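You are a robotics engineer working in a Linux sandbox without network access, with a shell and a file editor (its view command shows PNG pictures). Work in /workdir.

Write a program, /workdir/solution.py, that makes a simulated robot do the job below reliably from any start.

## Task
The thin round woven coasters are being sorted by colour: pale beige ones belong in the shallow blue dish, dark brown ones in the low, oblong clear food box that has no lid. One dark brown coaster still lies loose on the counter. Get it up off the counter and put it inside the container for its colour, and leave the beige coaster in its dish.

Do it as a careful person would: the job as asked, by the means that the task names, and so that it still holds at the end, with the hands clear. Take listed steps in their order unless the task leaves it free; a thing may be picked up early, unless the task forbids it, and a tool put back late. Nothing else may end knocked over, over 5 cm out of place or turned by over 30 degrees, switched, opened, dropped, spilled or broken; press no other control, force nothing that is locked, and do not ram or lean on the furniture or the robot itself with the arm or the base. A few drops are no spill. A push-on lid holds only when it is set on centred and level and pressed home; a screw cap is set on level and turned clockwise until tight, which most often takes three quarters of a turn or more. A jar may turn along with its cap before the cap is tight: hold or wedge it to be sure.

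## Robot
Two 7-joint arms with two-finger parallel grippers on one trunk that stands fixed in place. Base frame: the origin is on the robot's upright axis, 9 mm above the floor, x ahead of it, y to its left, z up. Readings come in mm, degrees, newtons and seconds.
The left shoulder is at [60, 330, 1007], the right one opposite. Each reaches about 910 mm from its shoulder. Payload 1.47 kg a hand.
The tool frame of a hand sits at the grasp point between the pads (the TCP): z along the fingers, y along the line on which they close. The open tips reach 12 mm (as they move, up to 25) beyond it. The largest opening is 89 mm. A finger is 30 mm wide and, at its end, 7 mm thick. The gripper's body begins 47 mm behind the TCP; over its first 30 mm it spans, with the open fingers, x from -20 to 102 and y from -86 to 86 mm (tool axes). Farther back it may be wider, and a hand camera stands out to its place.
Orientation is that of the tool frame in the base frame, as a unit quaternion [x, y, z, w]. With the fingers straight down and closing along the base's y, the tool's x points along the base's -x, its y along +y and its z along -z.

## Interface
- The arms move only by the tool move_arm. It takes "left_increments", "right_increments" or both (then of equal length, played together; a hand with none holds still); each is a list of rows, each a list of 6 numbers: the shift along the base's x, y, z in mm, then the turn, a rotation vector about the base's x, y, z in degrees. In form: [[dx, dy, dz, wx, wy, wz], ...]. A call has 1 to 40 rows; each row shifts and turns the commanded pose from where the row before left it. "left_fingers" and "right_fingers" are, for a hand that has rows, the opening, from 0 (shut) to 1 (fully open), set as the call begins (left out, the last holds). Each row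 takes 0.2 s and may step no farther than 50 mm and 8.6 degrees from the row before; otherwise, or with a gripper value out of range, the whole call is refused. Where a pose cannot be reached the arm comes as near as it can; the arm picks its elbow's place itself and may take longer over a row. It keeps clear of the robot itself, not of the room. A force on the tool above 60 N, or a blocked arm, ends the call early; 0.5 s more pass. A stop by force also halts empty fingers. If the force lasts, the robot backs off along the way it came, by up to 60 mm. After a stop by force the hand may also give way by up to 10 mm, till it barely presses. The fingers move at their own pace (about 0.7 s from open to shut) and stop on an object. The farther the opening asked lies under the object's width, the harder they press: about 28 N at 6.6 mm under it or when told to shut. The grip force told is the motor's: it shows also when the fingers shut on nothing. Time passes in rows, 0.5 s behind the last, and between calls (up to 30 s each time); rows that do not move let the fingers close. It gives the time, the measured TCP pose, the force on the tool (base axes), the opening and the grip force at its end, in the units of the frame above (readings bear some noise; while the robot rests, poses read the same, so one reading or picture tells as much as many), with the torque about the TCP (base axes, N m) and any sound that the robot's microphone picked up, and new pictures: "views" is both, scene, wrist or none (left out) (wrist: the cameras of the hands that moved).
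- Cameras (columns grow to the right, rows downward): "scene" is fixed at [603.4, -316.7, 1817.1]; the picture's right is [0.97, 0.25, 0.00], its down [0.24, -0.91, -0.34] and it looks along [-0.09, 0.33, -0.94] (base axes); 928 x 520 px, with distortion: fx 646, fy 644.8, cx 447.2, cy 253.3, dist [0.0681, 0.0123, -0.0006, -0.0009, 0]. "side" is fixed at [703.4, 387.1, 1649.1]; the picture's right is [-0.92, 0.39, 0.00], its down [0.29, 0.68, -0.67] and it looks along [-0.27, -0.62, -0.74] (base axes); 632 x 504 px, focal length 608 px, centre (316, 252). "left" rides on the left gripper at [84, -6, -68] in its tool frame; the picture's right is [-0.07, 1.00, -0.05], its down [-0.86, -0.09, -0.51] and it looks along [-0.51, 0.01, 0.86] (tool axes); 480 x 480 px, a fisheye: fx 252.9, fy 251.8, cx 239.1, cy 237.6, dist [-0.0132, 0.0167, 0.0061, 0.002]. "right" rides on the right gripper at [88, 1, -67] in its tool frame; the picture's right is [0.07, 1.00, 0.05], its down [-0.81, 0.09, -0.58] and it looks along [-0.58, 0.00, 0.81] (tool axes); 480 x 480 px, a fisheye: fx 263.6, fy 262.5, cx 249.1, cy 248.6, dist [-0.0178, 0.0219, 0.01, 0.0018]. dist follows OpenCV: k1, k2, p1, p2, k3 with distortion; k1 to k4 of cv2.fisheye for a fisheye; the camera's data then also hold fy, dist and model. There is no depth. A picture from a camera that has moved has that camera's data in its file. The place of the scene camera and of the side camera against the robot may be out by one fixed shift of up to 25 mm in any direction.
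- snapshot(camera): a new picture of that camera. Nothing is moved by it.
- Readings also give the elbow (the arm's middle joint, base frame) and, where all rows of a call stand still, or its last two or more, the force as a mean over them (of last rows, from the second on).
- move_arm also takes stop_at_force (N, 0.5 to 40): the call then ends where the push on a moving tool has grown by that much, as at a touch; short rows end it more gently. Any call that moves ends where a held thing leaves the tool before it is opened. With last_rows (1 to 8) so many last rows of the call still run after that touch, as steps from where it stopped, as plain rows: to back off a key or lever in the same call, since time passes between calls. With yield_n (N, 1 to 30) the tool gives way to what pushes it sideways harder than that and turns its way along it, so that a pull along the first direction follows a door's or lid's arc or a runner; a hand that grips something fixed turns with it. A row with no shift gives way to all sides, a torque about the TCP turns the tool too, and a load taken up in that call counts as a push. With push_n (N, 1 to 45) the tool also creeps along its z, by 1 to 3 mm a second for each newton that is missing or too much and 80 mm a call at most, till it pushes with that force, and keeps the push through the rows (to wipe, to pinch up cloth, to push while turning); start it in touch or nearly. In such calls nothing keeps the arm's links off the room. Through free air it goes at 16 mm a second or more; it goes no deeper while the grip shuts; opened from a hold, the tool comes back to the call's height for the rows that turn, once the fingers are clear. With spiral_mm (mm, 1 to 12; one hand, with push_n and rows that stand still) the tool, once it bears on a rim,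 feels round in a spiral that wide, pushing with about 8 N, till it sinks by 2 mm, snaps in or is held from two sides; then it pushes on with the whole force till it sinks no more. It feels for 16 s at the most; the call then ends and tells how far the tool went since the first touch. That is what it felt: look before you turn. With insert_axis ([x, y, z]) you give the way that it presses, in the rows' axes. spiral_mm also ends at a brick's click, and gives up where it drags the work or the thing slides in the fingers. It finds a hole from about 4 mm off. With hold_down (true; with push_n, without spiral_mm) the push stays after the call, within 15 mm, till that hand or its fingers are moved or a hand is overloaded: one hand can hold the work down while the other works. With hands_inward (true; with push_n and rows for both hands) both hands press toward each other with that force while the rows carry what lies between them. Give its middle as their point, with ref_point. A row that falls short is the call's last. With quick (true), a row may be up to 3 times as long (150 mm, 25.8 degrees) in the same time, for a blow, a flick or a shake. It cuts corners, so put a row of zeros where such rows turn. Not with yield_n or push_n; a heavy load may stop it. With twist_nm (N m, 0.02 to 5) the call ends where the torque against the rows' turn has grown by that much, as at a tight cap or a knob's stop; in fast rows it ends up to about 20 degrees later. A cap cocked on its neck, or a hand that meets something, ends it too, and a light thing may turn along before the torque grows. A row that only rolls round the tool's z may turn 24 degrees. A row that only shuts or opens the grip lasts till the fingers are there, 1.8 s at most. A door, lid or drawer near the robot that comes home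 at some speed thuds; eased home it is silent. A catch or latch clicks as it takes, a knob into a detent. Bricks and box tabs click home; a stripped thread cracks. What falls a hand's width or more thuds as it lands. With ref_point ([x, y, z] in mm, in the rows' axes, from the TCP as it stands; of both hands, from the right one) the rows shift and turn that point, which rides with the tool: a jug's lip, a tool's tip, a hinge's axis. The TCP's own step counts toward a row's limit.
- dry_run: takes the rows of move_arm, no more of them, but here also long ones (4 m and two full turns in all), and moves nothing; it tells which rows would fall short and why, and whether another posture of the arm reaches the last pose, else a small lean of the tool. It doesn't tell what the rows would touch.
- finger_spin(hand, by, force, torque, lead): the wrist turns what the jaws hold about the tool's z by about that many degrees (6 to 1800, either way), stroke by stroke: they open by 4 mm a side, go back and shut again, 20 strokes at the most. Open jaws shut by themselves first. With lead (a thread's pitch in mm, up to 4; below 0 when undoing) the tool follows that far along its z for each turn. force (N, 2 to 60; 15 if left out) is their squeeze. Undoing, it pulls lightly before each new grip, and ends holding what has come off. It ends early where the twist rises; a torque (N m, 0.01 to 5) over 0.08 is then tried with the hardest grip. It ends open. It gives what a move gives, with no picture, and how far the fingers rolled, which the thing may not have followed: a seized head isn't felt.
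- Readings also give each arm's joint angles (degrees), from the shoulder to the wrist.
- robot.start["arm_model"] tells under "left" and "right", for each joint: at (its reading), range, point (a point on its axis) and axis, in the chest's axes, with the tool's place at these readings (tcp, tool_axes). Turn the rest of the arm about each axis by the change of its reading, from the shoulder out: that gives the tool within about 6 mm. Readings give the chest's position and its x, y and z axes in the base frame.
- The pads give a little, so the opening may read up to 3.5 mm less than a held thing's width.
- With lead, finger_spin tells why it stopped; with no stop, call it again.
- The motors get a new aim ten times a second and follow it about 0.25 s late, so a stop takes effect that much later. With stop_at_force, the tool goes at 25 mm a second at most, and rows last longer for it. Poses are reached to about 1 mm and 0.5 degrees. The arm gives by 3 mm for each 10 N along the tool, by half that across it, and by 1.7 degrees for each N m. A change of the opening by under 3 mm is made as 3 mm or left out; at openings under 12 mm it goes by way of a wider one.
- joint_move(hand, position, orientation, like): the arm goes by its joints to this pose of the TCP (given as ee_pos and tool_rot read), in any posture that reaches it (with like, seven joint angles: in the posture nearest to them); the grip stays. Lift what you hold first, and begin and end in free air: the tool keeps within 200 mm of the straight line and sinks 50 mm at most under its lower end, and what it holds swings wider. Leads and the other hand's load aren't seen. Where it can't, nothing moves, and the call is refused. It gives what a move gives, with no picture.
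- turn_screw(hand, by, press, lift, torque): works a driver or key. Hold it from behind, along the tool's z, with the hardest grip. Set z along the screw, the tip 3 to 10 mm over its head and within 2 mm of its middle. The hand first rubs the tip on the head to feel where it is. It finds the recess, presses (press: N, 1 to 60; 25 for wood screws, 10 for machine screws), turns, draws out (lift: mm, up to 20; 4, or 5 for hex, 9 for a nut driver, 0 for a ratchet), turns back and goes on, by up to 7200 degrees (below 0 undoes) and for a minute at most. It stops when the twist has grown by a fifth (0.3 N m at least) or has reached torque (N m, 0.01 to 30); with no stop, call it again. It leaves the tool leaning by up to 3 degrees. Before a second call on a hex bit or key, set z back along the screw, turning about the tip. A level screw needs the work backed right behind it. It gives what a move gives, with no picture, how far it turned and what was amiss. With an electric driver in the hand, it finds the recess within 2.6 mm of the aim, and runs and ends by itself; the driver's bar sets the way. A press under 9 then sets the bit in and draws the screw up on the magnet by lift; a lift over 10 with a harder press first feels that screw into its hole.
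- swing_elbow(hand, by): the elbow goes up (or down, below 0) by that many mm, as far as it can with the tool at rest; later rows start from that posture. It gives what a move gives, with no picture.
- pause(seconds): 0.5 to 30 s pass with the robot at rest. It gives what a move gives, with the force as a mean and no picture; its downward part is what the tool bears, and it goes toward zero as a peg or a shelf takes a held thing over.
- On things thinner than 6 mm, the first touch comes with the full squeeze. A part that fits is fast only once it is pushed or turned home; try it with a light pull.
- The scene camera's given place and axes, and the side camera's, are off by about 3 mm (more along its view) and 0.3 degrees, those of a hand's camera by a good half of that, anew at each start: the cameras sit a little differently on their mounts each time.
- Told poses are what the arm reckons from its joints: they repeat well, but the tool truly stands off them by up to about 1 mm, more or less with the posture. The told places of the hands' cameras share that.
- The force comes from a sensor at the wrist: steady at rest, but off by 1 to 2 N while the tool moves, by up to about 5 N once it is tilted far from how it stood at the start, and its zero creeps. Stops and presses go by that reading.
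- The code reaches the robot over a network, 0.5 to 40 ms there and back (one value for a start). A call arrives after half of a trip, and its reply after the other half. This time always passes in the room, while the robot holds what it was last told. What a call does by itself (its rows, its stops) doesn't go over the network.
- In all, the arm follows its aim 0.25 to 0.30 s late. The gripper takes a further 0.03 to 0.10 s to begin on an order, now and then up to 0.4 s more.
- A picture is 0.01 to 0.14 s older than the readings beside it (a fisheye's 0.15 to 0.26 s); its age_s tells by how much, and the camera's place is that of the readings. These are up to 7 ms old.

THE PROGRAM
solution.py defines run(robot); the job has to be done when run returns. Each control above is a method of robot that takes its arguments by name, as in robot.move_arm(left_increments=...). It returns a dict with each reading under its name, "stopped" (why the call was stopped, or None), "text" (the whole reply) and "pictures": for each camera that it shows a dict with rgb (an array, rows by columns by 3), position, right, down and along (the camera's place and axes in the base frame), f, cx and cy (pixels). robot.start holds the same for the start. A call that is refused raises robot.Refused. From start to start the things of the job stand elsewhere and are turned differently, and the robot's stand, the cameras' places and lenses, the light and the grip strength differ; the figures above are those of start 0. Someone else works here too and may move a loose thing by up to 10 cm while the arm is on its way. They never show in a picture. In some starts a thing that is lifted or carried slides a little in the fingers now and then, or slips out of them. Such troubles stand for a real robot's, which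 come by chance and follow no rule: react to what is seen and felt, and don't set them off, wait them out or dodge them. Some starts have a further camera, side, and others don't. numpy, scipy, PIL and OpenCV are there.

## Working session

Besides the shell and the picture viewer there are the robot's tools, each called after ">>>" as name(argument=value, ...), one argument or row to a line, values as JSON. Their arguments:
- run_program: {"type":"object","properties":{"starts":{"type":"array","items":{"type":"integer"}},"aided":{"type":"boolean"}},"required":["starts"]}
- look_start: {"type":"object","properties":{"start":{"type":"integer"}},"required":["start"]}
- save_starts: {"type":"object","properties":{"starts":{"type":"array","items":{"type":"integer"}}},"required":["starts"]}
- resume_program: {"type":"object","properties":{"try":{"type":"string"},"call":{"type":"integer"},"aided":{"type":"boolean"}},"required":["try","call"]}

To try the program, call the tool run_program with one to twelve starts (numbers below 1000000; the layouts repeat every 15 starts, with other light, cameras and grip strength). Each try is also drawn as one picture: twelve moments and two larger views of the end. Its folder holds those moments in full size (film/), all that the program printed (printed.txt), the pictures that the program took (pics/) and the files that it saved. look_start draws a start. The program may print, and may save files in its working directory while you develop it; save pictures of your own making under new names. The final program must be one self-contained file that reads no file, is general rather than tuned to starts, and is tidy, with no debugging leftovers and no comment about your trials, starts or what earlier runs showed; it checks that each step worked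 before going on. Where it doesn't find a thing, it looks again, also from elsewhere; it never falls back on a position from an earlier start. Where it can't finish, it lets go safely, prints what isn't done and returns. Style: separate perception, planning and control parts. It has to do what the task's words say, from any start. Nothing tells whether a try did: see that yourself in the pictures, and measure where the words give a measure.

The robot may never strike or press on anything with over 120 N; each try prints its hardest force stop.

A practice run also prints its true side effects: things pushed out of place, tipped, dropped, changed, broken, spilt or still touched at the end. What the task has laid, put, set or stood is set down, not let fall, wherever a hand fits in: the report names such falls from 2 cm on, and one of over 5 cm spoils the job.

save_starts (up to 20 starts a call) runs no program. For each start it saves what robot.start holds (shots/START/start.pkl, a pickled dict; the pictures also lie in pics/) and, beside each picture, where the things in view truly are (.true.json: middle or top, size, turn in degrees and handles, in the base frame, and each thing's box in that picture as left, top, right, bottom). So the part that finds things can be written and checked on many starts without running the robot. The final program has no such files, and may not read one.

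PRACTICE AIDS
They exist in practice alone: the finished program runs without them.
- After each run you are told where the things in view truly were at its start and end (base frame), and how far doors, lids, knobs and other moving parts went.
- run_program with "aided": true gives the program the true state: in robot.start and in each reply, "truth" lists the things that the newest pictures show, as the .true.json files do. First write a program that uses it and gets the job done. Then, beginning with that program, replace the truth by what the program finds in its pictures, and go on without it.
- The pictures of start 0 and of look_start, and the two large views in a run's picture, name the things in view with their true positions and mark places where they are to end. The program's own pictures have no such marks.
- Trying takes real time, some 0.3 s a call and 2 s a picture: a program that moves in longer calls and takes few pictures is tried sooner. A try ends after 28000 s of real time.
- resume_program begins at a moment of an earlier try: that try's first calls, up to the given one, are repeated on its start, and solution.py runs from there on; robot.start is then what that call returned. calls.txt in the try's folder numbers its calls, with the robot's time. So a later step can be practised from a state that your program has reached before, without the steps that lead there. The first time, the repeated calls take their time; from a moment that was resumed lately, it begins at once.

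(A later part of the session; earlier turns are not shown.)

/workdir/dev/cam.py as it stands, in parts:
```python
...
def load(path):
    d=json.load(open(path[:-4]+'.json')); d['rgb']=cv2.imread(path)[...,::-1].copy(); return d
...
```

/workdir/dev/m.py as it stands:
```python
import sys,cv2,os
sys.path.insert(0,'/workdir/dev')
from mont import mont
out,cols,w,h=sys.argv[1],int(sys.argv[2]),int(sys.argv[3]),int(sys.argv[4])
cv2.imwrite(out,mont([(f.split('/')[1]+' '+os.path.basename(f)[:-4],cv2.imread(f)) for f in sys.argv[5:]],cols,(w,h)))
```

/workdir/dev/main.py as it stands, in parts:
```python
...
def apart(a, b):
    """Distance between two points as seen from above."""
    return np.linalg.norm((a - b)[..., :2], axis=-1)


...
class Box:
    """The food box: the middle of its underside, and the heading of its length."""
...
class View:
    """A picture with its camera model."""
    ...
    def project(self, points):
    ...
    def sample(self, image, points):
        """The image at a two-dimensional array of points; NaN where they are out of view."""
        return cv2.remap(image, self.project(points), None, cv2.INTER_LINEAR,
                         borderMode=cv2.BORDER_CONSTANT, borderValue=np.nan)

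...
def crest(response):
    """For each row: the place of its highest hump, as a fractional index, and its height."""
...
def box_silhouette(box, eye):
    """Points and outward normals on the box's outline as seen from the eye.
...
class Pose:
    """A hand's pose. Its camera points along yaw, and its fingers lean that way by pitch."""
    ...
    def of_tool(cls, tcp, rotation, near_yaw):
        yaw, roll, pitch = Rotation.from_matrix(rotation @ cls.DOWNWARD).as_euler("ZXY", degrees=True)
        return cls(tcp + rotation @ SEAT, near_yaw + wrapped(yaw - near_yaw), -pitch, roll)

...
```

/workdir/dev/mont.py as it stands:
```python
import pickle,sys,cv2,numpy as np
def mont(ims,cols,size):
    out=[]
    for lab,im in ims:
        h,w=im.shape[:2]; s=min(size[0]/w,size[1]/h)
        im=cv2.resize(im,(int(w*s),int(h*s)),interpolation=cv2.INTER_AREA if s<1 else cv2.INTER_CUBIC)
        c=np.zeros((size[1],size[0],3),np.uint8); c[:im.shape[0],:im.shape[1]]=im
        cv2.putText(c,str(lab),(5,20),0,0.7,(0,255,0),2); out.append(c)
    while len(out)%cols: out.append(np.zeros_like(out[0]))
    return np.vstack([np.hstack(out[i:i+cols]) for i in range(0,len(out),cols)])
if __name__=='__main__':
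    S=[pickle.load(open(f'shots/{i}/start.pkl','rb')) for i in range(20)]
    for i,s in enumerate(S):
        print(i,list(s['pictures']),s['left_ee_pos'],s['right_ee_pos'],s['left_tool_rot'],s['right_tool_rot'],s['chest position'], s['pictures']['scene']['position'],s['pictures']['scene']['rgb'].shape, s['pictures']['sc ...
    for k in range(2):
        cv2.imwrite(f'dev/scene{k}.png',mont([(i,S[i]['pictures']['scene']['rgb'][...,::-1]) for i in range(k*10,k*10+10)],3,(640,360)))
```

>>> run_program(
  starts=[0,2,4,5,6,7,8,9,12,13,14,15],
  aided=true,
)

```text
start 0: the program ran to its end; ended at 59 s after 28 calls; force stops 0; side effects: none; picture: runs/011_start0/film.png
truly, at the start (base frame, mm): woven coaster middle [762.0, -27.0, 914.0], turned -79.0 degrees; foodbox top [571.0, -172.0, 915.0], turned 126.0 degrees; food box middle [571.0, -172.0, 944.0], turned 126.0 degrees
truly, at the end (base frame, mm): woven coaster middle [569.0, -171.0, 918.0], turned -88.0 degrees; foodbox top [571.0, -171.0, 915.0], turned 126.0 degrees; food box middle [571.0, -171.0, 944.0], turned 126.0 degrees
The dark coaster lies in the food box.

start 2: the program ran to its end; ended at 63 s after 28 calls; force stops 0; side effects: none; picture: runs/011_start2/film.png
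truly, at the start (base frame, mm): woven coaster middle [682.0, 147.0, 928.0], turned 30.0 degrees; foodbox top [762.0, -87.0, 929.0], turned -116.0 degrees
truly, at the end (base frame, mm): woven coaster middle [759.0, -86.0, 932.0], turned -35.0 degrees; foodbox top [762.0, -87.0, 929.0], turned -116.0 degrees
The dark coaster lies in the food box.

start 4: the program ran to its end; ended at 58 s after 28 calls; force stops 0; side effects: none; picture: runs/011_start4/film.png
truly, at the start (base frame, mm): woven coaster middle [680.0, 101.0, 932.0], turned 69.0 degrees; foodbox top [750.0, -74.0, 933.0], turned -37.0 degrees
truly, at the end (base frame, mm): woven coaster middle [747.0, -75.0, 936.0], turned 125.0 degrees; foodbox top [750.0, -74.0, 933.0], turned -37.0 degrees; woven coaster middle [744.0, 366.0, 942.0], turned -89.0 degrees; shallow dish middle [744.0, 366.0, 944.0], turned -89.0 degrees
The dark coaster lies in the food box.

start 5: the program ran to its end; ended at 77 s after 38 calls; force stops 0; side effects: none; picture: runs/011_start5/film.png
truly, at the start (base frame, mm): woven coaster middle [607.0, 144.0, 925.0], turned -92.0 degrees; foodbox top [596.0, -119.0, 926.0], turned -4.0 degrees; food box middle [596.0, -119.0, 955.0], turned -4.0 degrees; woven coaster middle [708.0, 385.0, 936.0], turned -90.0 degrees; shallow dish middle [708.0, 385.0, 937.0], turned -90.0 degrees
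truly, at the end (base frame, mm): woven coaster middle [593.0, -120.0, 929.0], turned -39.0 degrees; foodbox top [596.0, -119.0, 926.0], turned -4.0 degrees; food box middle [596.0, -119.0, 955.0], turned -4.0 degrees; woven coaster middle [708.0, 385.0, 936.0], turned -90.0 degrees; shallow dish middle [708.0, 385.0, 937.0], turned -90.0 degrees
truly, parts that move: igniter button slides from 0 (shut) to 4 (open) mm: -0 at the start, -0 to -0 on the way, -0 at the end
The dark coaster lies in the food box.

start 6: the program ran to its end; ended at 62 s after 28 calls; force stops 0; side effects: none; picture: runs/011_start6/film.png
truly, at the start (base frame, mm): woven coaster middle [653.0, 214.0, 924.0], turned -168.0 degrees; foodbox top [706.0, 35.0, 925.0], turned -52.0 degrees; food box middle [706.0, 35.0, 953.0], turned -52.0 degrees
truly, at the end (base frame, mm): woven coaster middle [710.0, 28.0, 928.0], turned -177.0 degrees; foodbox top [706.0, 35.0, 925.0], turned -52.0 degrees; woven coaster middle [656.0, 488.0, 934.0], turned -84.0 degrees; shallow dish middle [656.0, 488.0, 936.0], turned -84.0 degrees; back left burner knob middle [524.0, -519.0, 829.0], turned to 0.0 degrees (shut 0.0, open 180.0)
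truly, parts that move: back left burner knob turns from 0 (shut) to 180 (open) degrees: 0 at the start, 0 to 0 on the way, 0 at the end
The dark coaster lies in the food box.

start 7: the program ran to its end; ended at 78 s after 38 calls; force stops 0; side effects: none; picture: runs/011_start7/film.png
truly, at the start (base frame, mm): woven coaster middle [623.0, 135.0, 921.0], turned 84.0 degrees; foodbox top [612.0, -32.0, 922.0], turned 59.0 degrees; food box middle [612.0, -32.0, 951.0], turned 59.0 degrees
truly, at the end (base frame, mm): woven coaster middle [610.0, -32.0, 925.0], turned 60.0 degrees; foodbox top [612.0, -32.0, 922.0], turned 59.0 degrees; woven coaster middle [740.0, 392.0, 932.0], turned -95.0 degrees; shallow dish middle [740.0, 392.0, 933.0], turned -95.0 degrees
The dark coaster lies in the food box.

start 8: the program ran to its end; ended at 64 s after 28 calls; force stops 0; side effects: none; picture: runs/011_start8/film.png
truly, at the start (base frame, mm): woven coaster middle [642.0, 152.0, 919.0], turned -29.0 degrees; foodbox top [693.0, -129.0, 920.0], turned -59.0 degrees; clothes brush middle [370.0, 962.0, 981.0], turned -14.0 degrees; food box middle [693.0, -129.0, 948.0], turned -59.0 degrees
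truly, at the end (base frame, mm): woven coaster middle [690.0, -128.0, 923.0], turned -36.0 degrees; foodbox top [693.0, -129.0, 920.0], turned -59.0 degrees; food box middle [693.0, -129.0, 948.0], turned -59.0 degrees
The dark coaster lies in the food box.

start 9: the program ran to its end; ended at 62 s after 28 calls; force stops 0; side effects: none; picture: runs/011_start9/film.png
truly, at the start (base frame, mm): woven coaster middle [779.0, 96.0, 932.0], turned -124.0 degrees; foodbox top [641.0, -143.0, 933.0], turned -150.0 degrees; food box middle [641.0, -143.0, 962.0], turned -150.0 degrees
truly, at the end (base frame, mm): woven coaster middle [640.0, -142.0, 936.0], turned 155.0 degrees; foodbox top [641.0, -143.0, 933.0], turned -150.0 degrees; food box middle [641.0, -143.0, 962.0], turned -150.0 degrees
The dark coaster lies in the food box.

start 12: the program ran to its end; ended at 60 s after 28 calls; force stops 0; side effects: none; picture: runs/011_start12/film.png
truly, at the start (base frame, mm): woven coaster middle [625.0, 212.0, 932.0], turned -180.0 degrees; foodbox top [624.0, -13.0, 933.0], turned -150.0 degrees; food box middle [624.0, -13.0, 961.0], turned -150.0 degrees
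truly, at the end (base frame, mm): woven coaster middle [621.0, -12.0, 936.0], turned 132.0 degrees; foodbox top [624.0, -13.0, 933.0], turned -150.0 degrees; back left burner knob middle [541.0, -511.0, 837.0], turned to 0.0 degrees (shut 0.0, open 180.0)
truly, parts that move: back left burner knob turns from 0 (shut) to 180 (open) degrees: 0 at the start, 0 to 0 on the way, 0 at the end
The dark coaster lies in the food box.

start 13: the program ran to its end; ended at 62 s after 28 calls; force stops 0; side effects: none; picture: runs/011_start13/film.png
truly, at the start (base frame, mm): woven coaster middle [604.0, 152.0, 926.0], turned -122.0 degrees; foodbox top [623.0, -4.0, 927.0], turned 5.0 degrees; food box middle [623.0, -4.0, 955.0], turned 5.0 degrees
truly, at the end (base frame, mm): woven coaster middle [622.0, -3.0, 930.0], turned -167.0 degrees; foodbox top [623.0, -4.0, 927.0], turned 5.0 degrees; woven coaster middle [666.0, 450.0, 936.0], turned -86.0 degrees; shallow dish middle [666.0, 450.0, 937.0], turned -86.0 degrees
The dark coaster lies in the food box.

start 14: the program ran to its end; ended at 63 s after 28 calls; force stops 0; side effects: none; picture: runs/011_start14/film.png
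truly, at the start (base frame, mm): woven coaster middle [641.0, 94.0, 931.0], turned 95.0 degrees; foodbox top [729.0, -178.0, 932.0], turned 30.0 degrees
truly, at the end (base frame, mm): woven coaster middle [727.0, -177.0, 935.0], turned -1.0 degrees; foodbox top [729.0, -178.0, 932.0], turned 30.0 degrees; food box middle [729.0, -178.0, 961.0], turned 30.0 degrees
The dark coaster lies in the food box.

start 15: the program ran to its end; ended at 60 s after 28 calls; force stops 0; side effects: none; picture: runs/011_start15/film.png
truly, at the start (base frame, mm): woven coaster middle [762.0, -27.0, 914.0], turned -79.0 degrees; foodbox top [571.0, -172.0, 915.0], turned 126.0 degrees; food box middle [571.0, -172.0, 944.0], turned 126.0 degrees; clothes brush middle [350.0, 909.0, 976.0], turned -16.0 degrees; cooking oil bottle middle [751.0, 762.0, 1077.0], turned -75.0 degrees
truly, at the end (base frame, mm): woven coaster middle [568.0, -174.0, 918.0], turned -89.0 degrees; foodbox top [571.0, -172.0, 915.0], turned 126.0 degrees; food box middle [571.0, -172.0, 944.0], turned 126.0 degrees
The dark coaster lies in the food box.
```

>>> run_program(
  starts=[16,17,18,19,20,21,22,23,24,25,26,44],
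  aided=true,
)

```text
start 16: the program ran to its end; ended at 59 s after 28 calls; force stops 0; side effects: none; picture: runs/012_start16/film.png
truly, at the start (base frame, mm): woven coaster middle [600.0, 250.0, 932.0], turned 128.0 degrees; foodbox top [668.0, 96.0, 933.0], turned -173.0 degrees; food box middle [668.0, 96.0, 961.0], turned -173.0 degrees
truly, at the end (base frame, mm): woven coaster middle [668.0, 100.0, 936.0], turned 77.0 degrees; foodbox top [668.0, 96.0, 933.0], turned -173.0 degrees; woven coaster middle [699.0, 495.0, 942.0], turned -85.0 degrees; shallow dish middle [699.0, 495.0, 944.0], turned -85.0 degrees; back left burner knob middle [545.0, -475.0, 837.0], turned to 0.0 degrees (shut 0.0, open 180.0); food box middle [668.0, 96.0, 961.0], turned -173.0 degrees
truly, parts that move: back left burner knob turns from 0 (shut) to 180 (open) degrees: 0 at the start, 0 to 0 on the way, 0 at the end
The dark coaster lies in the food box.

start 17: the program ran to its end; ended at 61 s after 28 calls; force stops 0; side effects: none; picture: runs/012_start17/film.png
truly, at the start (base frame, mm): woven coaster middle [682.0, 147.0, 928.0], turned 30.0 degrees; foodbox top [762.0, -87.0, 929.0], turned -116.0 degrees
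truly, at the end (base frame, mm): woven coaster middle [758.0, -86.0, 932.0], turned -36.0 degrees; foodbox top [762.0, -87.0, 929.0], turned -116.0 degrees
The dark coaster lies in the food box.

start 18: the program ran to its end; ended at 63 s after 28 calls; force stops 0; side effects: none; picture: runs/012_start18/film.png
truly, at the start (base frame, mm): woven coaster middle [597.0, 258.0, 918.0], turned -171.0 degrees; foodbox top [648.0, -18.0, 919.0], turned -106.0 degrees; food box middle [648.0, -18.0, 947.0], turned -106.0 degrees; woven coaster middle [627.0, 397.0, 928.0], turned -88.0 degrees; shallow dish middle [627.0, 397.0, 930.0], turned -88.0 degrees
truly, at the end (base frame, mm): woven coaster middle [646.0, -18.0, 922.0], turned -130.0 degrees; foodbox top [648.0, -18.0, 919.0], turned -106.0 degrees; woven coaster middle [627.0, 397.0, 928.0], turned -88.0 degrees; shallow dish middle [627.0, 397.0, 930.0], turned -88.0 degrees; back left burner knob middle [471.0, -502.0, 823.0], turned to 0.0 degrees (shut 0.0, open 180.0)
truly, parts that move: back left burner knob turns from 0 (shut) to 180 (open) degrees: 0 at the start, 0 to 0 on the way, 0 at the end
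The dark coaster lies in the food box.

start 19: the program ran to its end; ended at 246 s after 126 calls; force stops 0; side effects: none; picture: runs/012_start19/film.png
truly, at the start (base frame, mm): woven coaster middle [680.0, 101.0, 932.0], turned 69.0 degrees; foodbox top [750.0, -74.0, 933.0], turned -37.0 degrees
truly, at the end (base frame, mm): woven coaster middle [680.0, 101.0, 932.0], turned 69.0 degrees; foodbox top [750.0, -74.0, 933.0], turned -37.0 degrees; woven coaster middle [744.0, 366.0, 942.0], turned -89.0 degrees; shallow dish middle [744.0, 366.0, 944.0], turned -89.0 degrees
Not done: the coaster is not in the box.

start 20: the program ran to its end; ended at 63 s after 28 calls; force stops 0; side effects: none; picture: runs/012_start20/film.png
truly, at the start (base frame, mm): woven coaster middle [607.0, 144.0, 925.0], turned -92.0 degrees; foodbox top [596.0, -119.0, 926.0], turned -4.0 degrees; food box middle [596.0, -119.0, 955.0], turned -4.0 degrees
truly, at the end (base frame, mm): woven coaster middle [594.0, -123.0, 929.0], turned -48.0 degrees; foodbox top [596.0, -119.0, 926.0], turned -4.0 degrees; food box middle [596.0, -119.0, 955.0], turned -4.0 degrees; woven coaster middle [708.0, 385.0, 936.0], turned -90.0 degrees; shallow dish middle [708.0, 385.0, 937.0], turned -90.0 degrees
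The dark coaster lies in the food box.

start 21: the program ran to its end; ended at 64 s after 28 calls; force stops 0; side effects: none; picture: runs/012_start21/film.png
truly, at the start (base frame, mm): woven coaster middle [653.0, 214.0, 924.0], turned -168.0 degrees; foodbox top [706.0, 35.0, 925.0], turned -52.0 degrees; food box middle [706.0, 35.0, 953.0], turned -52.0 degrees
truly, at the end (base frame, mm): woven coaster middle [710.0, 30.0, 928.0], turned -178.0 degrees; foodbox top [706.0, 35.0, 925.0], turned -52.0 degrees; woven coaster middle [657.0, 488.0, 934.0], turned -84.0 degrees; shallow dish middle [657.0, 488.0, 936.0], turned -84.0 degrees; back left burner knob middle [523.0, -519.0, 829.0], turned to 0.0 degrees (shut 0.0, open 180.0)
truly, parts that move: back left burner knob turns from 0 (shut) to 180 (open) degrees: 0 at the start, 0 to 0 on the way, 0 at the end
The dark coaster lies in the food box.

start 22: the program ran to its end; ended at 250 s after 126 calls; force stops 0; side effects: none; picture: runs/012_start22/film.png
truly, at the start (base frame, mm): woven coaster middle [623.0, 135.0, 921.0], turned 84.0 degrees; foodbox top [612.0, -32.0, 922.0], turned 59.0 degrees; food box middle [612.0, -32.0, 951.0], turned 59.0 degrees
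truly, at the end (base frame, mm): woven coaster middle [623.0, 135.0, 921.0], turned 84.0 degrees; foodbox top [612.0, -32.0, 922.0], turned 59.0 degrees; woven coaster middle [740.0, 392.0, 932.0], turned -95.0 degrees; shallow dish middle [740.0, 392.0, 933.0], turned -95.0 degrees
Not done: the coaster is not in the box.

start 23: the program ran to its end; ended at 76 s after 38 calls; force stops 0; side effects: none; picture: runs/012_start23/film.png
truly, at the start (base frame, mm): woven coaster middle [642.0, 152.0, 919.0], turned -29.0 degrees; foodbox top [693.0, -129.0, 920.0], turned -59.0 degrees; food box middle [693.0, -129.0, 948.0], turned -59.0 degrees
truly, at the end (base frame, mm): woven coaster middle [694.0, -131.0, 923.0], turned -33.0 degrees; foodbox top [693.0, -129.0, 920.0], turned -59.0 degrees; food box middle [693.0, -129.0, 948.0], turned -59.0 degrees
The dark coaster lies in the food box.

start 24: the program ran to its end; ended at 63 s after 28 calls; force stops 0; side effects: none; picture: runs/012_start24/film.png
truly, at the start (base frame, mm): woven coaster middle [779.0, 96.0, 932.0], turned -124.0 degrees; foodbox top [641.0, -143.0, 933.0], turned -150.0 degrees; food box middle [641.0, -143.0, 962.0], turned -150.0 degrees
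truly, at the end (base frame, mm): woven coaster middle [639.0, -142.0, 936.0], turned 147.0 degrees; foodbox top [641.0, -143.0, 933.0], turned -150.0 degrees; food box middle [641.0, -143.0, 962.0], turned -150.0 degrees
truly, parts that move: igniter button slides from 0 (shut) to 4 (open) mm: -0 at the start, -0 to -0 on the way, -0 at the end
The dark coaster lies in the food box.

start 25: the program ran to its end; ended at 45 s after 19 calls; force stops 0; side effects: none; picture: runs/012_start25/film.png
truly, at the start (base frame, mm): woven coaster middle [811.0, 138.0, 922.0], turned -75.0 degrees; foodbox top [692.0, -116.0, 923.0], turned 76.0 degrees; food box middle [692.0, -116.0, 951.0], turned 76.0 degrees
truly, at the end (base frame, mm): woven coaster middle [861.0, 225.0, 922.0], turned -76.0 degrees; foodbox top [692.0, -116.0, 923.0], turned 76.0 degrees; food box middle [692.0, -116.0, 951.0], turned 76.0 degrees
Not done: no plan.

start 26: the program ran to its end; ended at 83 s after 41 calls; force stops 0; side effects: none; picture: runs/012_start26/film.png
truly, at the start (base frame, mm): woven coaster middle [679.0, 104.0, 931.0], turned -176.0 degrees; foodbox top [711.0, -35.0, 932.0], turned -180.0 degrees; food box middle [711.0, -35.0, 960.0], turned -180.0 degrees
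truly, at the end (base frame, mm): woven coaster middle [718.0, -35.0, 935.0], turned 169.0 degrees; foodbox top [711.0, -35.0, 932.0], turned -180.0 degrees
The dark coaster lies in the food box.

start 44: the program ran to its end; ended at 78 s after 38 calls; force stops 0; side effects: none; picture: runs/012_start44/film.png
truly, at the start (base frame, mm): woven coaster middle [641.0, 94.0, 931.0], turned 95.0 degrees; foodbox top [729.0, -178.0, 932.0], turned 30.0 degrees; food box middle [729.0, -178.0, 961.0], turned 30.0 degrees
truly, at the end (base frame, mm): woven coaster middle [729.0, -181.0, 935.0], turned -1.0 degrees; foodbox top [729.0, -178.0, 932.0], turned 30.0 degrees; food box middle [729.0, -178.0, 961.0], turned 30.0 degrees
The dark coaster lies in the food box.
```

```bash
cd /workdir; python3 dev/sum.py 011 012
```

```text
011_start0 L0 right survey pick place  BOX[0. 1.] end[-2.  0.  3.] | 
011_start2 L2 right survey pick place  end[-3.  1.  3.] | 
011_start4 L4 right survey pick place  end[-3. -1.  3.] | 
011_start5 L5 right survey pick! pick! pick place  coaster[607.0, 144.0]->[617.0, 49.0] end[-3. -1.  3.] | 
011_start6 L6 left survey pick place  end[ 4. -7.  3.] | 
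011_start7 L7 left survey pick! pick! pick place  coaster[623.0, 135.0]->[600.0, 210.0] end[-2.  0.  3.] | 
011_start8 L8 right survey pick place  end[-3.  1.  3.] | 
011_start9 L9 left survey pick place  end[-1.  1.  3.] | 
011_start12 L12 left survey pick place  end[-3.  1.  3.] | 
011_start13 L13 left survey pick place  end[-1.  1.  3.] | 
011_start14 L14 right survey pick place  end[-2.  1.  3.] | 
011_start15 L0 right survey pick place  end[-3. -2.  3.] | 
012_start16 L1 left survey pick place  end[0. 4. 3.] | 
012_start17 L2 right survey pick place  end[-4.  1.  3.] | 
012_start18 L3 left survey pick place  end[-2.  0.  3.] | 
012_start19 L4 right survey survey survey survey survey survey survey survey survey survey survey survey survey survey  end[-70. 175.  -1.] | Not done: the coaster is not in the box.
012_start20 L5 right survey pick place  end[-2. -4.  3.] | 
012_start21 L6 left survey pick place  end[ 4. -5.  3.] | 
012_start22 L7 left survey survey survey survey survey survey survey survey survey survey survey survey survey survey  end[ 11. 167.  -1.] | Not done: the coaster is not in the box.
012_start23 L8 right survey pick! pick! pick place  coaster[642.0, 152.0]->[632.0, 94.0] end[ 1. -2.  3.] | 
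012_start24 L9 left survey pick place  end[-2.  1.  3.] | 
012_start25 L10 left survey pick! pick!  coaster[811.0, 138.0]->[861.0, 225.0] end[169. 341.  -1.] | Not done: no plan.
012_start26 L11 left survey pick STOP: the held thing left the tool; the comma place! pick place  end[7. 0. 3.] | 
012_start44 L14 right survey pick! pick! pick place  coaster[641.0, 94.0]->[613.0, 32.0] end[ 0. -3.  3.] | 
```

```bash
cd /workdir; for s in 19 22; do grep -v "true " runs/012_start$s/trace.txt | head -12; done; tail -12 runs/012_start25/trace.txt; grep -A14 "held thing" runs/012_start26/trace.txt; python3 dev/m.py dev/v.png 4 480 480 $(ls runs/012_start19/pics/*_left.png | sed -n 2p) $(ls runs/012_start19/pics/*_right.png | sed -n 2,3p) $(ls runs/012_start22/pics/*_left.png | sed -n 3p) $(ls runs/012_start25/pics/*_left.png | sed -n '2p;4p;6p') $(ls runs/012_start25/pics/*_right.png | sed -n 2p)
```

```text
   6.7 move (Pose[ 430.  330. 1207.] y0 p55 r0) -> True [0.01s]
  13.3 move (Pose[ 430. -330. 1207.] y0 p55 r0) -> True [0.01s]
  14.8 find_coaster  -> [685.46, 101.91, 937.86] [0.30s]
  14.8 find_box  -> (Box[759.7 -76.8 931.9] 143.1, 1.00) [1.18s]
  14.8 find_box  -> (Box[746.2 -78.2 931.9] 148.2, 0.81) [1.24s]
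  14.8 find_box  -> (Box[752.3 -85.8 931.9] 142.7, 0.82) [1.08s]
  14.8 find_box  -> (Box[745.5 -65.3 931.9] 142.8, 0.77) [1.17s]
  14.8 survey  -> True [5.19s]
  14.8 transfer  -> (right, Pose[713.  107.1 931.9] y11 p40 r0, Pose[762.7 -72.8 951.4] y53 p25 r-0) [0.21s]
  23.8 move (Pose[ 703.2  -97.3 1039.9] y20 p20 r0, 30) -> True [0.01s]
  24.5 find_box  -> (None, 0.00) [0.24s]
  28.2 move (Pose[ 430. -330. 1207.] y0 p55 r0, 30) -> True [0.01s]
   6.7 move (Pose[ 430.  330. 1207.] y0 p55 r0) -> True [0.01s]
  13.2 move (Pose[ 430. -330. 1207.] y0 p55 r0) -> True [0.01s]
  14.9 find_coaster  -> [628.36, 138.2, 927.72] [0.30s]
  14.9 find_box  -> (Box[615.6 -31.9 921.7] 59.0, 0.58) [1.12s]
  14.9 find_box  -> (None, 0.00) [1.14s]
  14.9 find_box  -> (Box[609.1 -32.2 921.7] 58.6, 0.65) [1.15s]
  14.9 find_box  -> (Box[1037.9  588.3  921.7] 3.1, 0.58) [1.17s]
  14.9 survey  -> True [5.10s]
  14.9 transfer  -> (left, Pose[652.8 151.9 921.7] y29 p5 r0, Pose[613.4 -34.8 936.7] y-31 p5 r-0) [0.86s]
  24.2 move (Pose[ 559.     0.8 1029.7] y-33 p20 r0, 30) -> True [0.01s]
  25.0 find_box  -> (None, 0.00) [0.27s]
  28.7 move (Pose[ 430.  330. 1207.] y0 p55 r0, 30) -> True [0.01s]
  35.4 let_go  -> None [0.00s]
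  35.4 transfer  -> (left, Pose[838.1 130.4 915.7] y-14 p35 r0, Pose[ 695.  -118.7  935.2] y-14 p25 r-0) [0.44s]
  37.8 move (Pose[838.1 130.8 999. ] y-14 p40 r-0){'step': 12} -> True [0.00s]
  38.5 move (Pose[838.1 130.4 999. ] y-14 p35 r0, 30) -> True [0.00s]
       true coaster [861.0, 225.0, 922.0] tilt 0
       true box [692.0, -116.0, 923.0] 76.0
  39.2 find_coaster  -> [861.8, 224.72, 919.8] [0.04s]
  39.2 pick  -> False [0.08s]
       fingers 1.0 88.7 0.1
  40.4 let_go  -> None [0.00s]
  40.4 transfer  -> None [0.44s]
  44.8 move (Pose[ 430.  330. 1207.] y0 p55 r0, 30) -> True [0.01s]
       STOP stopped in row 6 (left hand): the held thing left the tool; the commanded pose is now the measured one
  41.3 move (Pose[ 679.8  103.5 1013.5] y-80 p35 r0){'step': 12} -> False [0.00s]
  41.3 place  -> False [0.01s]
       fingers 1.0 88.8 0.1
  42.6 let_go  -> None [0.00s]
  43.5 move (Pose[ 679.3  103.8 1012.5] y-80 p35 r-0){'step': 12} -> True [0.00s]
  46.1 move (Pose[ 623.   124.3 1037.1] y-20 p20 r0, 30) -> True [0.01s]
       true coaster [679.0, 105.0, 931.0] tilt 0
       true box [711.0, -35.0, 932.0] -180.0
  46.8 find_coaster  -> [685.2, 101.97, 936.74] [0.04s]
  46.8 transfer  -> (left, Pose[690.   74.4 929.1] y-80 p35 r0, Pose[720.9 -42.6 961. ] y-90 p35 r4) [0.63s]
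  50.2 move (Pose[ 690.    74.4 1012.4] y-80 p35 r0, 30) -> True [0.01s]
       true coaster [679.0, 105.0, 931.0] tilt 0
       true box [711.0, -35.0, 932.0] -180.0
  50.9 find_coaster  -> [680.44, 98.86, 937.75] [0.04s]
```

View /workdir/dev/v.png

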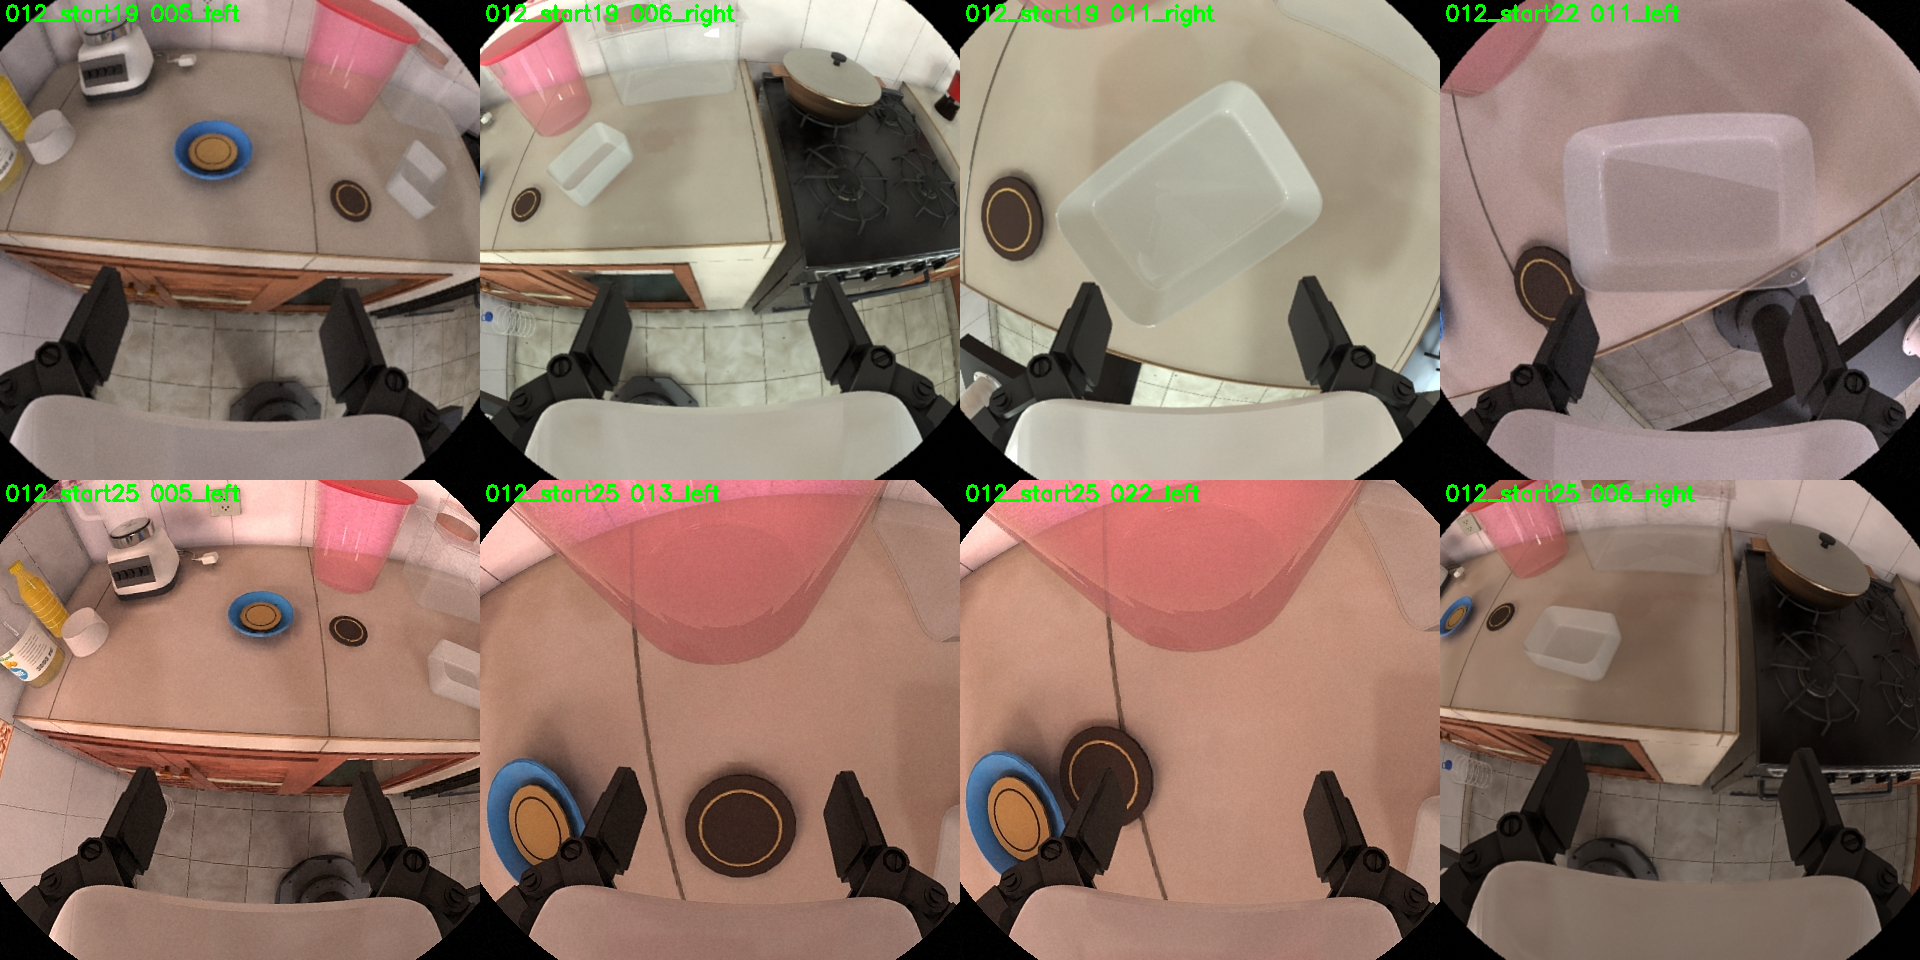

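```bash
cd /workdir; cat > dev/data.py <<'E'
import pickle,glob,numpy as np,sys
sys.path.insert(0,'/workdir/dev')
import main as M
from scipy.spatial.transform import Rotation
def items(pats):
    for d in sorted(x for a in pats for x in glob.glob(f'/workdir/runs/{a}_start*')):
        try: log=pickle.load(open(d+'/log.pkl','rb'))
        except Exception: continue
        for k,r in enumerate(log[:14]):
            t=r.get('truth') or []
            if isinstance(t,dict): t=t.get('things',[])
            b=[x for x in t if x['name']=='foodbox']; c=[x for x in t if x['name']=='woven coaster' and x['centre'][1]<330]
            for cam,p in r['pictures'].items():
                pose=None
                if cam in('left','right'):
                    pose=M.Pose.of_tool(np.array(r[cam+'_ee_pos']),Rotation.from_quat(r[cam+'_tool_rot']).as_matrix(),0)
                yield dict(run=d.split('/')[-1],k=k,cam=cam,pic=p,pose=pose,held=pose is not None and r[cam+'_finger_force']>6,
                  box=M.Box(np.array(b[0]['top'])-[0,0,4],b[0]['yaw']) if b else None,coaster=c[0] if c else None)
E
cat > dev/t11.py <<'E'
from data import *
from main import *
np.set_printoptions(precision=1,suppress=True,linewidth=200)
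for it in items(['011','012']):
    if it['pose'] is None or it['box'] is None: continue
    box=it['box']; v=View(it['pic'])
    if apart(v.origin,box.centre)>150 or it['k']>13 or (it['k']>4 and not it['held']): continue
    if it['held'] and it['pose'].seat[2]-box.centre[2]<60: continue
    pal=v.blueness+0.5*v.light
    P,N=box_silhouette(box,v.origin); off=np.arange(-12,12.1,0.5)
    lines=P.reshape(-1,1,3)+N.reshape(-1,1,3)*off[:,None]
    pr=cv2.GaussianBlur(v.sample(pal,lines),(7,1),1.5); li=v.sample(v.light,lines)
    pl,h=crest(pr[:,:-8]-pr[:,8:]); o=(off[4]+0.5*pl); o[(h<0.04)|~(li.min(1)>np.nanmedian(li)-0.6)]=np.nan; o=o.reshape(4,-1)
    m=np.nanmedian(o,1)
    print(it['run'],it['cam'][0],'held' if it['held'] else 'look',m,'rim' ,(P[:,0,2]>box.centre[2]+1)*1,'size',(m[0]+m[1]).round(1),(m[2]+m[3]).round(1),'h',np.round(100*np.nanmedian(h.reshape(4,-1),1)),'sd',np.nanstd(o,1))
E
cd dev; python3 t11.py 2>/dev/null | sort -k3,3 -s | cut -c5-150
```

```text
start0 r held [-3.1 -1.2 -0.1  0.5] rim [1 1 1 0] size -4.4 0.3 h [33. 24.  8. 13.] sd [3.6 1.8 5.6 0.5]
start12 l held [ nan -0.8 -1.3 -1.5] rim [1 1 0 1] size nan -2.8 h [59. 27. 24. 23.] sd [nan 0.1 0.3 1.7]
start13 l held [-2.1  1.  -6.8  0.5] rim [1 1 1 0] size -1.2 -6.3 h [16. 11. 40. 25.] sd [0.  3.7 0.6 0.2]
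start14 r held [-0.6  2.4  nan  1.4] rim [1 1 1 0] size 1.9 nan h [20. 10. 13. 22.] sd [0.1 0.1 nan 0.4]
start15 r held [-1.3 -1.5  0.  -0.9] rim [1 1 1 0] size -2.9 -0.8 h [31. 22.  6. 13.] sd [2.4 0.3 6.3 0.3]
start2 r held [-0.1  2.   0.5  nan] rim [1 1 0 1] size 1.9 nan h [18. 19. 33.  9.] sd [0.1 0.1 0.2 nan]
start4 r held [ 0.3  nan -3.   3.1] rim [1 1 0 1] size nan 0.1 h [23.  4. 16.  7.] sd [0.3 nan 0.5 0. ]
start5 r held [-3.5  2.5 -1.3 -2.2] rim [1 1 0 1] size -1.0 -3.5 h [12. 10. 15. 27.] sd [0.1 0.4 0.6 0.9]
start6 l held [-0.2 -0.  -1.2  0.6] rim [1 1 0 1] size -0.2 -0.6 h [33.  4. 18. 29.] sd [0.1 0.2 0.2 0.1]
start7 l held [-1.5 -1.5 -4.1  0.1] rim [1 1 1 0] size -3.0 -3.9 h [15. 17. 29. 16.] sd [0.2 4.4 2.1 0.3]
start8 r held [-3.   4.3 -1.1  nan] rim [1 1 0 1] size 1.2 nan h [38.  7. 16.  8.] sd [0.1 4.7 0.2 nan]
start9 l held [-9.3 -1.1  0.   0. ] rim [1 1 0 1] size -10.5 0.0 h [ 7. 23. 34. 20.] sd [0.7 0.1 0.4 0.6]
start16 l held [-9.3  0.9 -3.   1.4] rim [1 1 0 1] size -8.3 -1.6 h [ 6. 26. 12. 11.] sd [0.2 0.2 0.5 0.6]
start17 r held [ 2.8 -0.8 -2.1  nan] rim [1 1 0 1] size 2.0 nan h [29. 15. 26.  6.] sd [0.2 0.1 0.3 nan]
start18 l held [3.6 0.4 0.4 nan] rim [1 1 0 1] size 4.0 nan h [22. 14. 23. 36.] sd [0.1 0.3 0.2 nan]
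start20 r held [-2.5 -4.4 -2.1 -9.3] rim [1 1 0 1] size -7.0 -11.4 h [28.  4. 20.  8.] sd [0.2 5.5 0.7 0. ]
start21 l held [-1.8  nan -1.5 -1. ] rim [1 1 0 1] size nan -2.6 h [29.  2. 16. 25.] sd [0.2 nan 0.3 0.2]
start23 r held [ 2.4  nan -0.2 -0.5] rim [1 1 0 1] size nan -0.8 h [21.  3. 18.  3.] sd [0.1 nan 0.2 0. ]
start24 l held [-4.9  1.2 -0.2  0.9] rim [1 1 0 1] size -3.7 0.6 h [13. 23. 30. 11.] sd [3.9 0.1 0.2 3.9]
start26 l held [ 3.4  0.7  6.2 -4. ] rim [1 1 1 1] size 4.1 2.2 h [11. 53. 25.  8.] sd [0.2 0.1 0.3 0.5]
start44 r held [-3.4  0.4 -2.   0.2] rim [1 1 1 0] size -3.0 -1.9 h [21. 15. 25. 24.] sd [0.2 0.1 0.5 0.4]
start0 r look [ 3.6 -0.7 -0.2  2.3] rim [1 1 1 1] size 2.9 2.2 h [11. 29. 12. 20.] sd [5.9 0.3 2.9 0.5]
start12 l look [ 1.4 -0.2 -1.3  0.4] rim [1 1 1 1] size 1.2 -0.9 h [10. 29. 34.  8.] sd [7.7 0.2 0.3 2. ]
start13 l look [-0.3  9.6 -0.9 -2.1] rim [1 1 1 1] size 9.3 -3.0 h [37. 45.  7. 27.] sd [0.2 0.  0.4 0.3]
start14 r look [ 1.2  1.6 -0.6  3.1] rim [1 1 1 1] size 2.9 2.6 h [23.  5.  6. 31.] sd [0.3 0.5 0.4 0.4]
start15 r look [ 2.  -0.9 -0.1 -0.4] rim [1 1 1 1] size 1.1 -0.5 h [10. 30. 16. 21.] sd [4.8 0.2 3.7 0.4]
start2 r look [-0.7  1.5 -0.2  2. ] rim [1 1 1 1] size 0.8 1.8 h [17. 19. 31.  5.] sd [0.4 0.2 0.2 0.3]
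start4 r look [-1.2  2.9 -1.9  2.6] rim [1 1 1 1] size 1.7 0.7 h [24.  2. 24.  5.] sd [0.2 3.1 0.3 0.4]
start5 r look [-2.4  0.8  0.  -1.6] rim [1 1 1 1] size -1.6 -1.6 h [26. 14. 17. 18.] sd [0.2 0.6 0.2 0.4]
start6 l look [ 0.4  0.2 -2.   2.1] rim [1 1 1 1] size 0.6 0.1 h [31.  3. 21. 11.] sd [0.2 0.  0.3 0.1]
start7 l look [-1.6 -0.5  0.6  0.5] rim [1 1 1 1] size -2.1 1.1 h [20.  9. 40. 30.] sd [0.2 3.  3.8 0.2]
start8 r look [-2.8  4.1  0.9 -0. ] rim [1 1 1 1] size 1.3 0.9 h [31.  5. 19.  6.] sd [0.2 0.3 0.2 0.3]
start9 l look [ 1.2 -1.1  0.3  0.1] rim [1 1 1 1] size 0.2 0.5 h [ 6. 29. 32.  9.] sd [4.5 0.3 0.4 2.8]
start16 l look [-6.9  0.4 -1.3  1.9] rim [1 1 1 1] size -6.5 0.6 h [23. 29. 17. 11.] sd [0.2 0.2 0.4 0.2]
start17 r look [ 3.  -0.9  1.1  1.9] rim [1 1 1 1] size 2.1 3.0 h [24. 16. 34.  6.] sd [0.1 0.2 0.3 0.2]
start18 l look [ 4.1 -1.6  2.3  0.4] rim [1 1 1 1] size 2.5 2.7 h [21. 15. 33.  4.] sd [0.2 0.2 0.3 0.4]
start19 r look [-1.6 -0.8 -2.5  0.5] rim [1 1 1 1] size -2.3 -2.0 h [28.  8. 20.  6.] sd [0.2 0.5 0.2 0.2]
start20 r look [-2.6  7.2 -1.1 -0.3] rim [1 1 1 1] size 4.6 -1.5 h [39. 17. 17. 31.] sd [0.3 3.2 0.9 0.5]
start21 l look [-0.6  9.6 -1.6  0.7] rim [1 1 1 1] size 9.0 -0.9 h [27.  2. 20.  9.] sd [0.2 0.  0.3 0.2]
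start22 l look [ 0.3 -2.3  6.9  2.2] rim [1 1 1 1] size -2.0 9.1 h [16.  8. 30. 24.] sd [0.2 3.2 2.7 0.3]
start23 r look [ 2.2 -0.7  0.2  1.2] rim [1 1 1 1] size 1.5 1.4 h [23.  4. 22.  3.] sd [0.1 0.2 0.2 0.5]
start24 l look [0.9 1.1 0.5 2.2] rim [1 1 1 1] size 2.1 2.6 h [ 4. 26. 37.  7.] sd [5.6 0.2 0.3 3.3]
start25 l look [-4.5 -1.9 -0.5 -2.5] rim [1 1 1 1] size -6.4 -2.9 h [16. 27.  6. 32.] sd [0.3 0.3 2.  0.3]
start26 l look [ 8.1  5.2  4.5 -3. ] rim [1 1 1 1] size 13.3 1.6 h [50. 31. 23. 14.] sd [2.3 0.4 0.3 0.3]
start44 r look [-0.9 -1.2 -1.7  1. ] rim [1 1 1 1] size -2.1 -0.7 h [25.  6.  7. 33.] sd [0.4 0.7 0.5 0.4]
```

```bash
cd /workdir/dev; cat > t12.py <<'E'
from data import *
from main import *
from mont import mont
ims=[]
want={('012_start19',0),('012_start22',0),('011_start13',0),('012_start26',0),('012_start16',0),('011_start9',1),('012_start20',1),('012_start23',1),('011_start4',1),('011_start0',1)}
for it in items(['011','012']):
    if it['pose'] is None or it['box'] is None: continue
    box=it['box']; v=View(it['pic'])
    if apart(v.origin,box.centre)>150 or (it['k']>4 and not it['held']): continue
    if it['held'] and it['pose'].seat[2]-box.centre[2]<60: continue
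    if (it['run'],int(it['held'])) not in want: continue
    bl=cv2.GaussianBlur(v.blueness,(0,0),1); bl=cv2.cvtColor(np.clip((bl-np.median(bl))*600+110,0,255).astype(np.uint8),cv2.COLOR_GRAY2BGR)
    P,N=box_silhouette(box,v.origin)
    for p in v.project(P.reshape(-1,3))[::2]: cv2.circle(bl,(int(round(p[0])),int(round(p[1]))),1,(0,0,255),-1)
    y=60 if not it['held'] else 130
    ims.append([(it['run'],it['pic']['rgb'][y:y+320,80:400,::-1].copy()),('',bl[y:y+320,80:400].copy())])
cv2.imwrite('v.png',mont([a for a,b in ims[:5]]+[b for a,b in ims[:5]]+[a for a,b in ims[5:]]+[b for a,b in ims[5:]],5,(380,380)))
E
python3 t12.py
```

```text
(no output)
```

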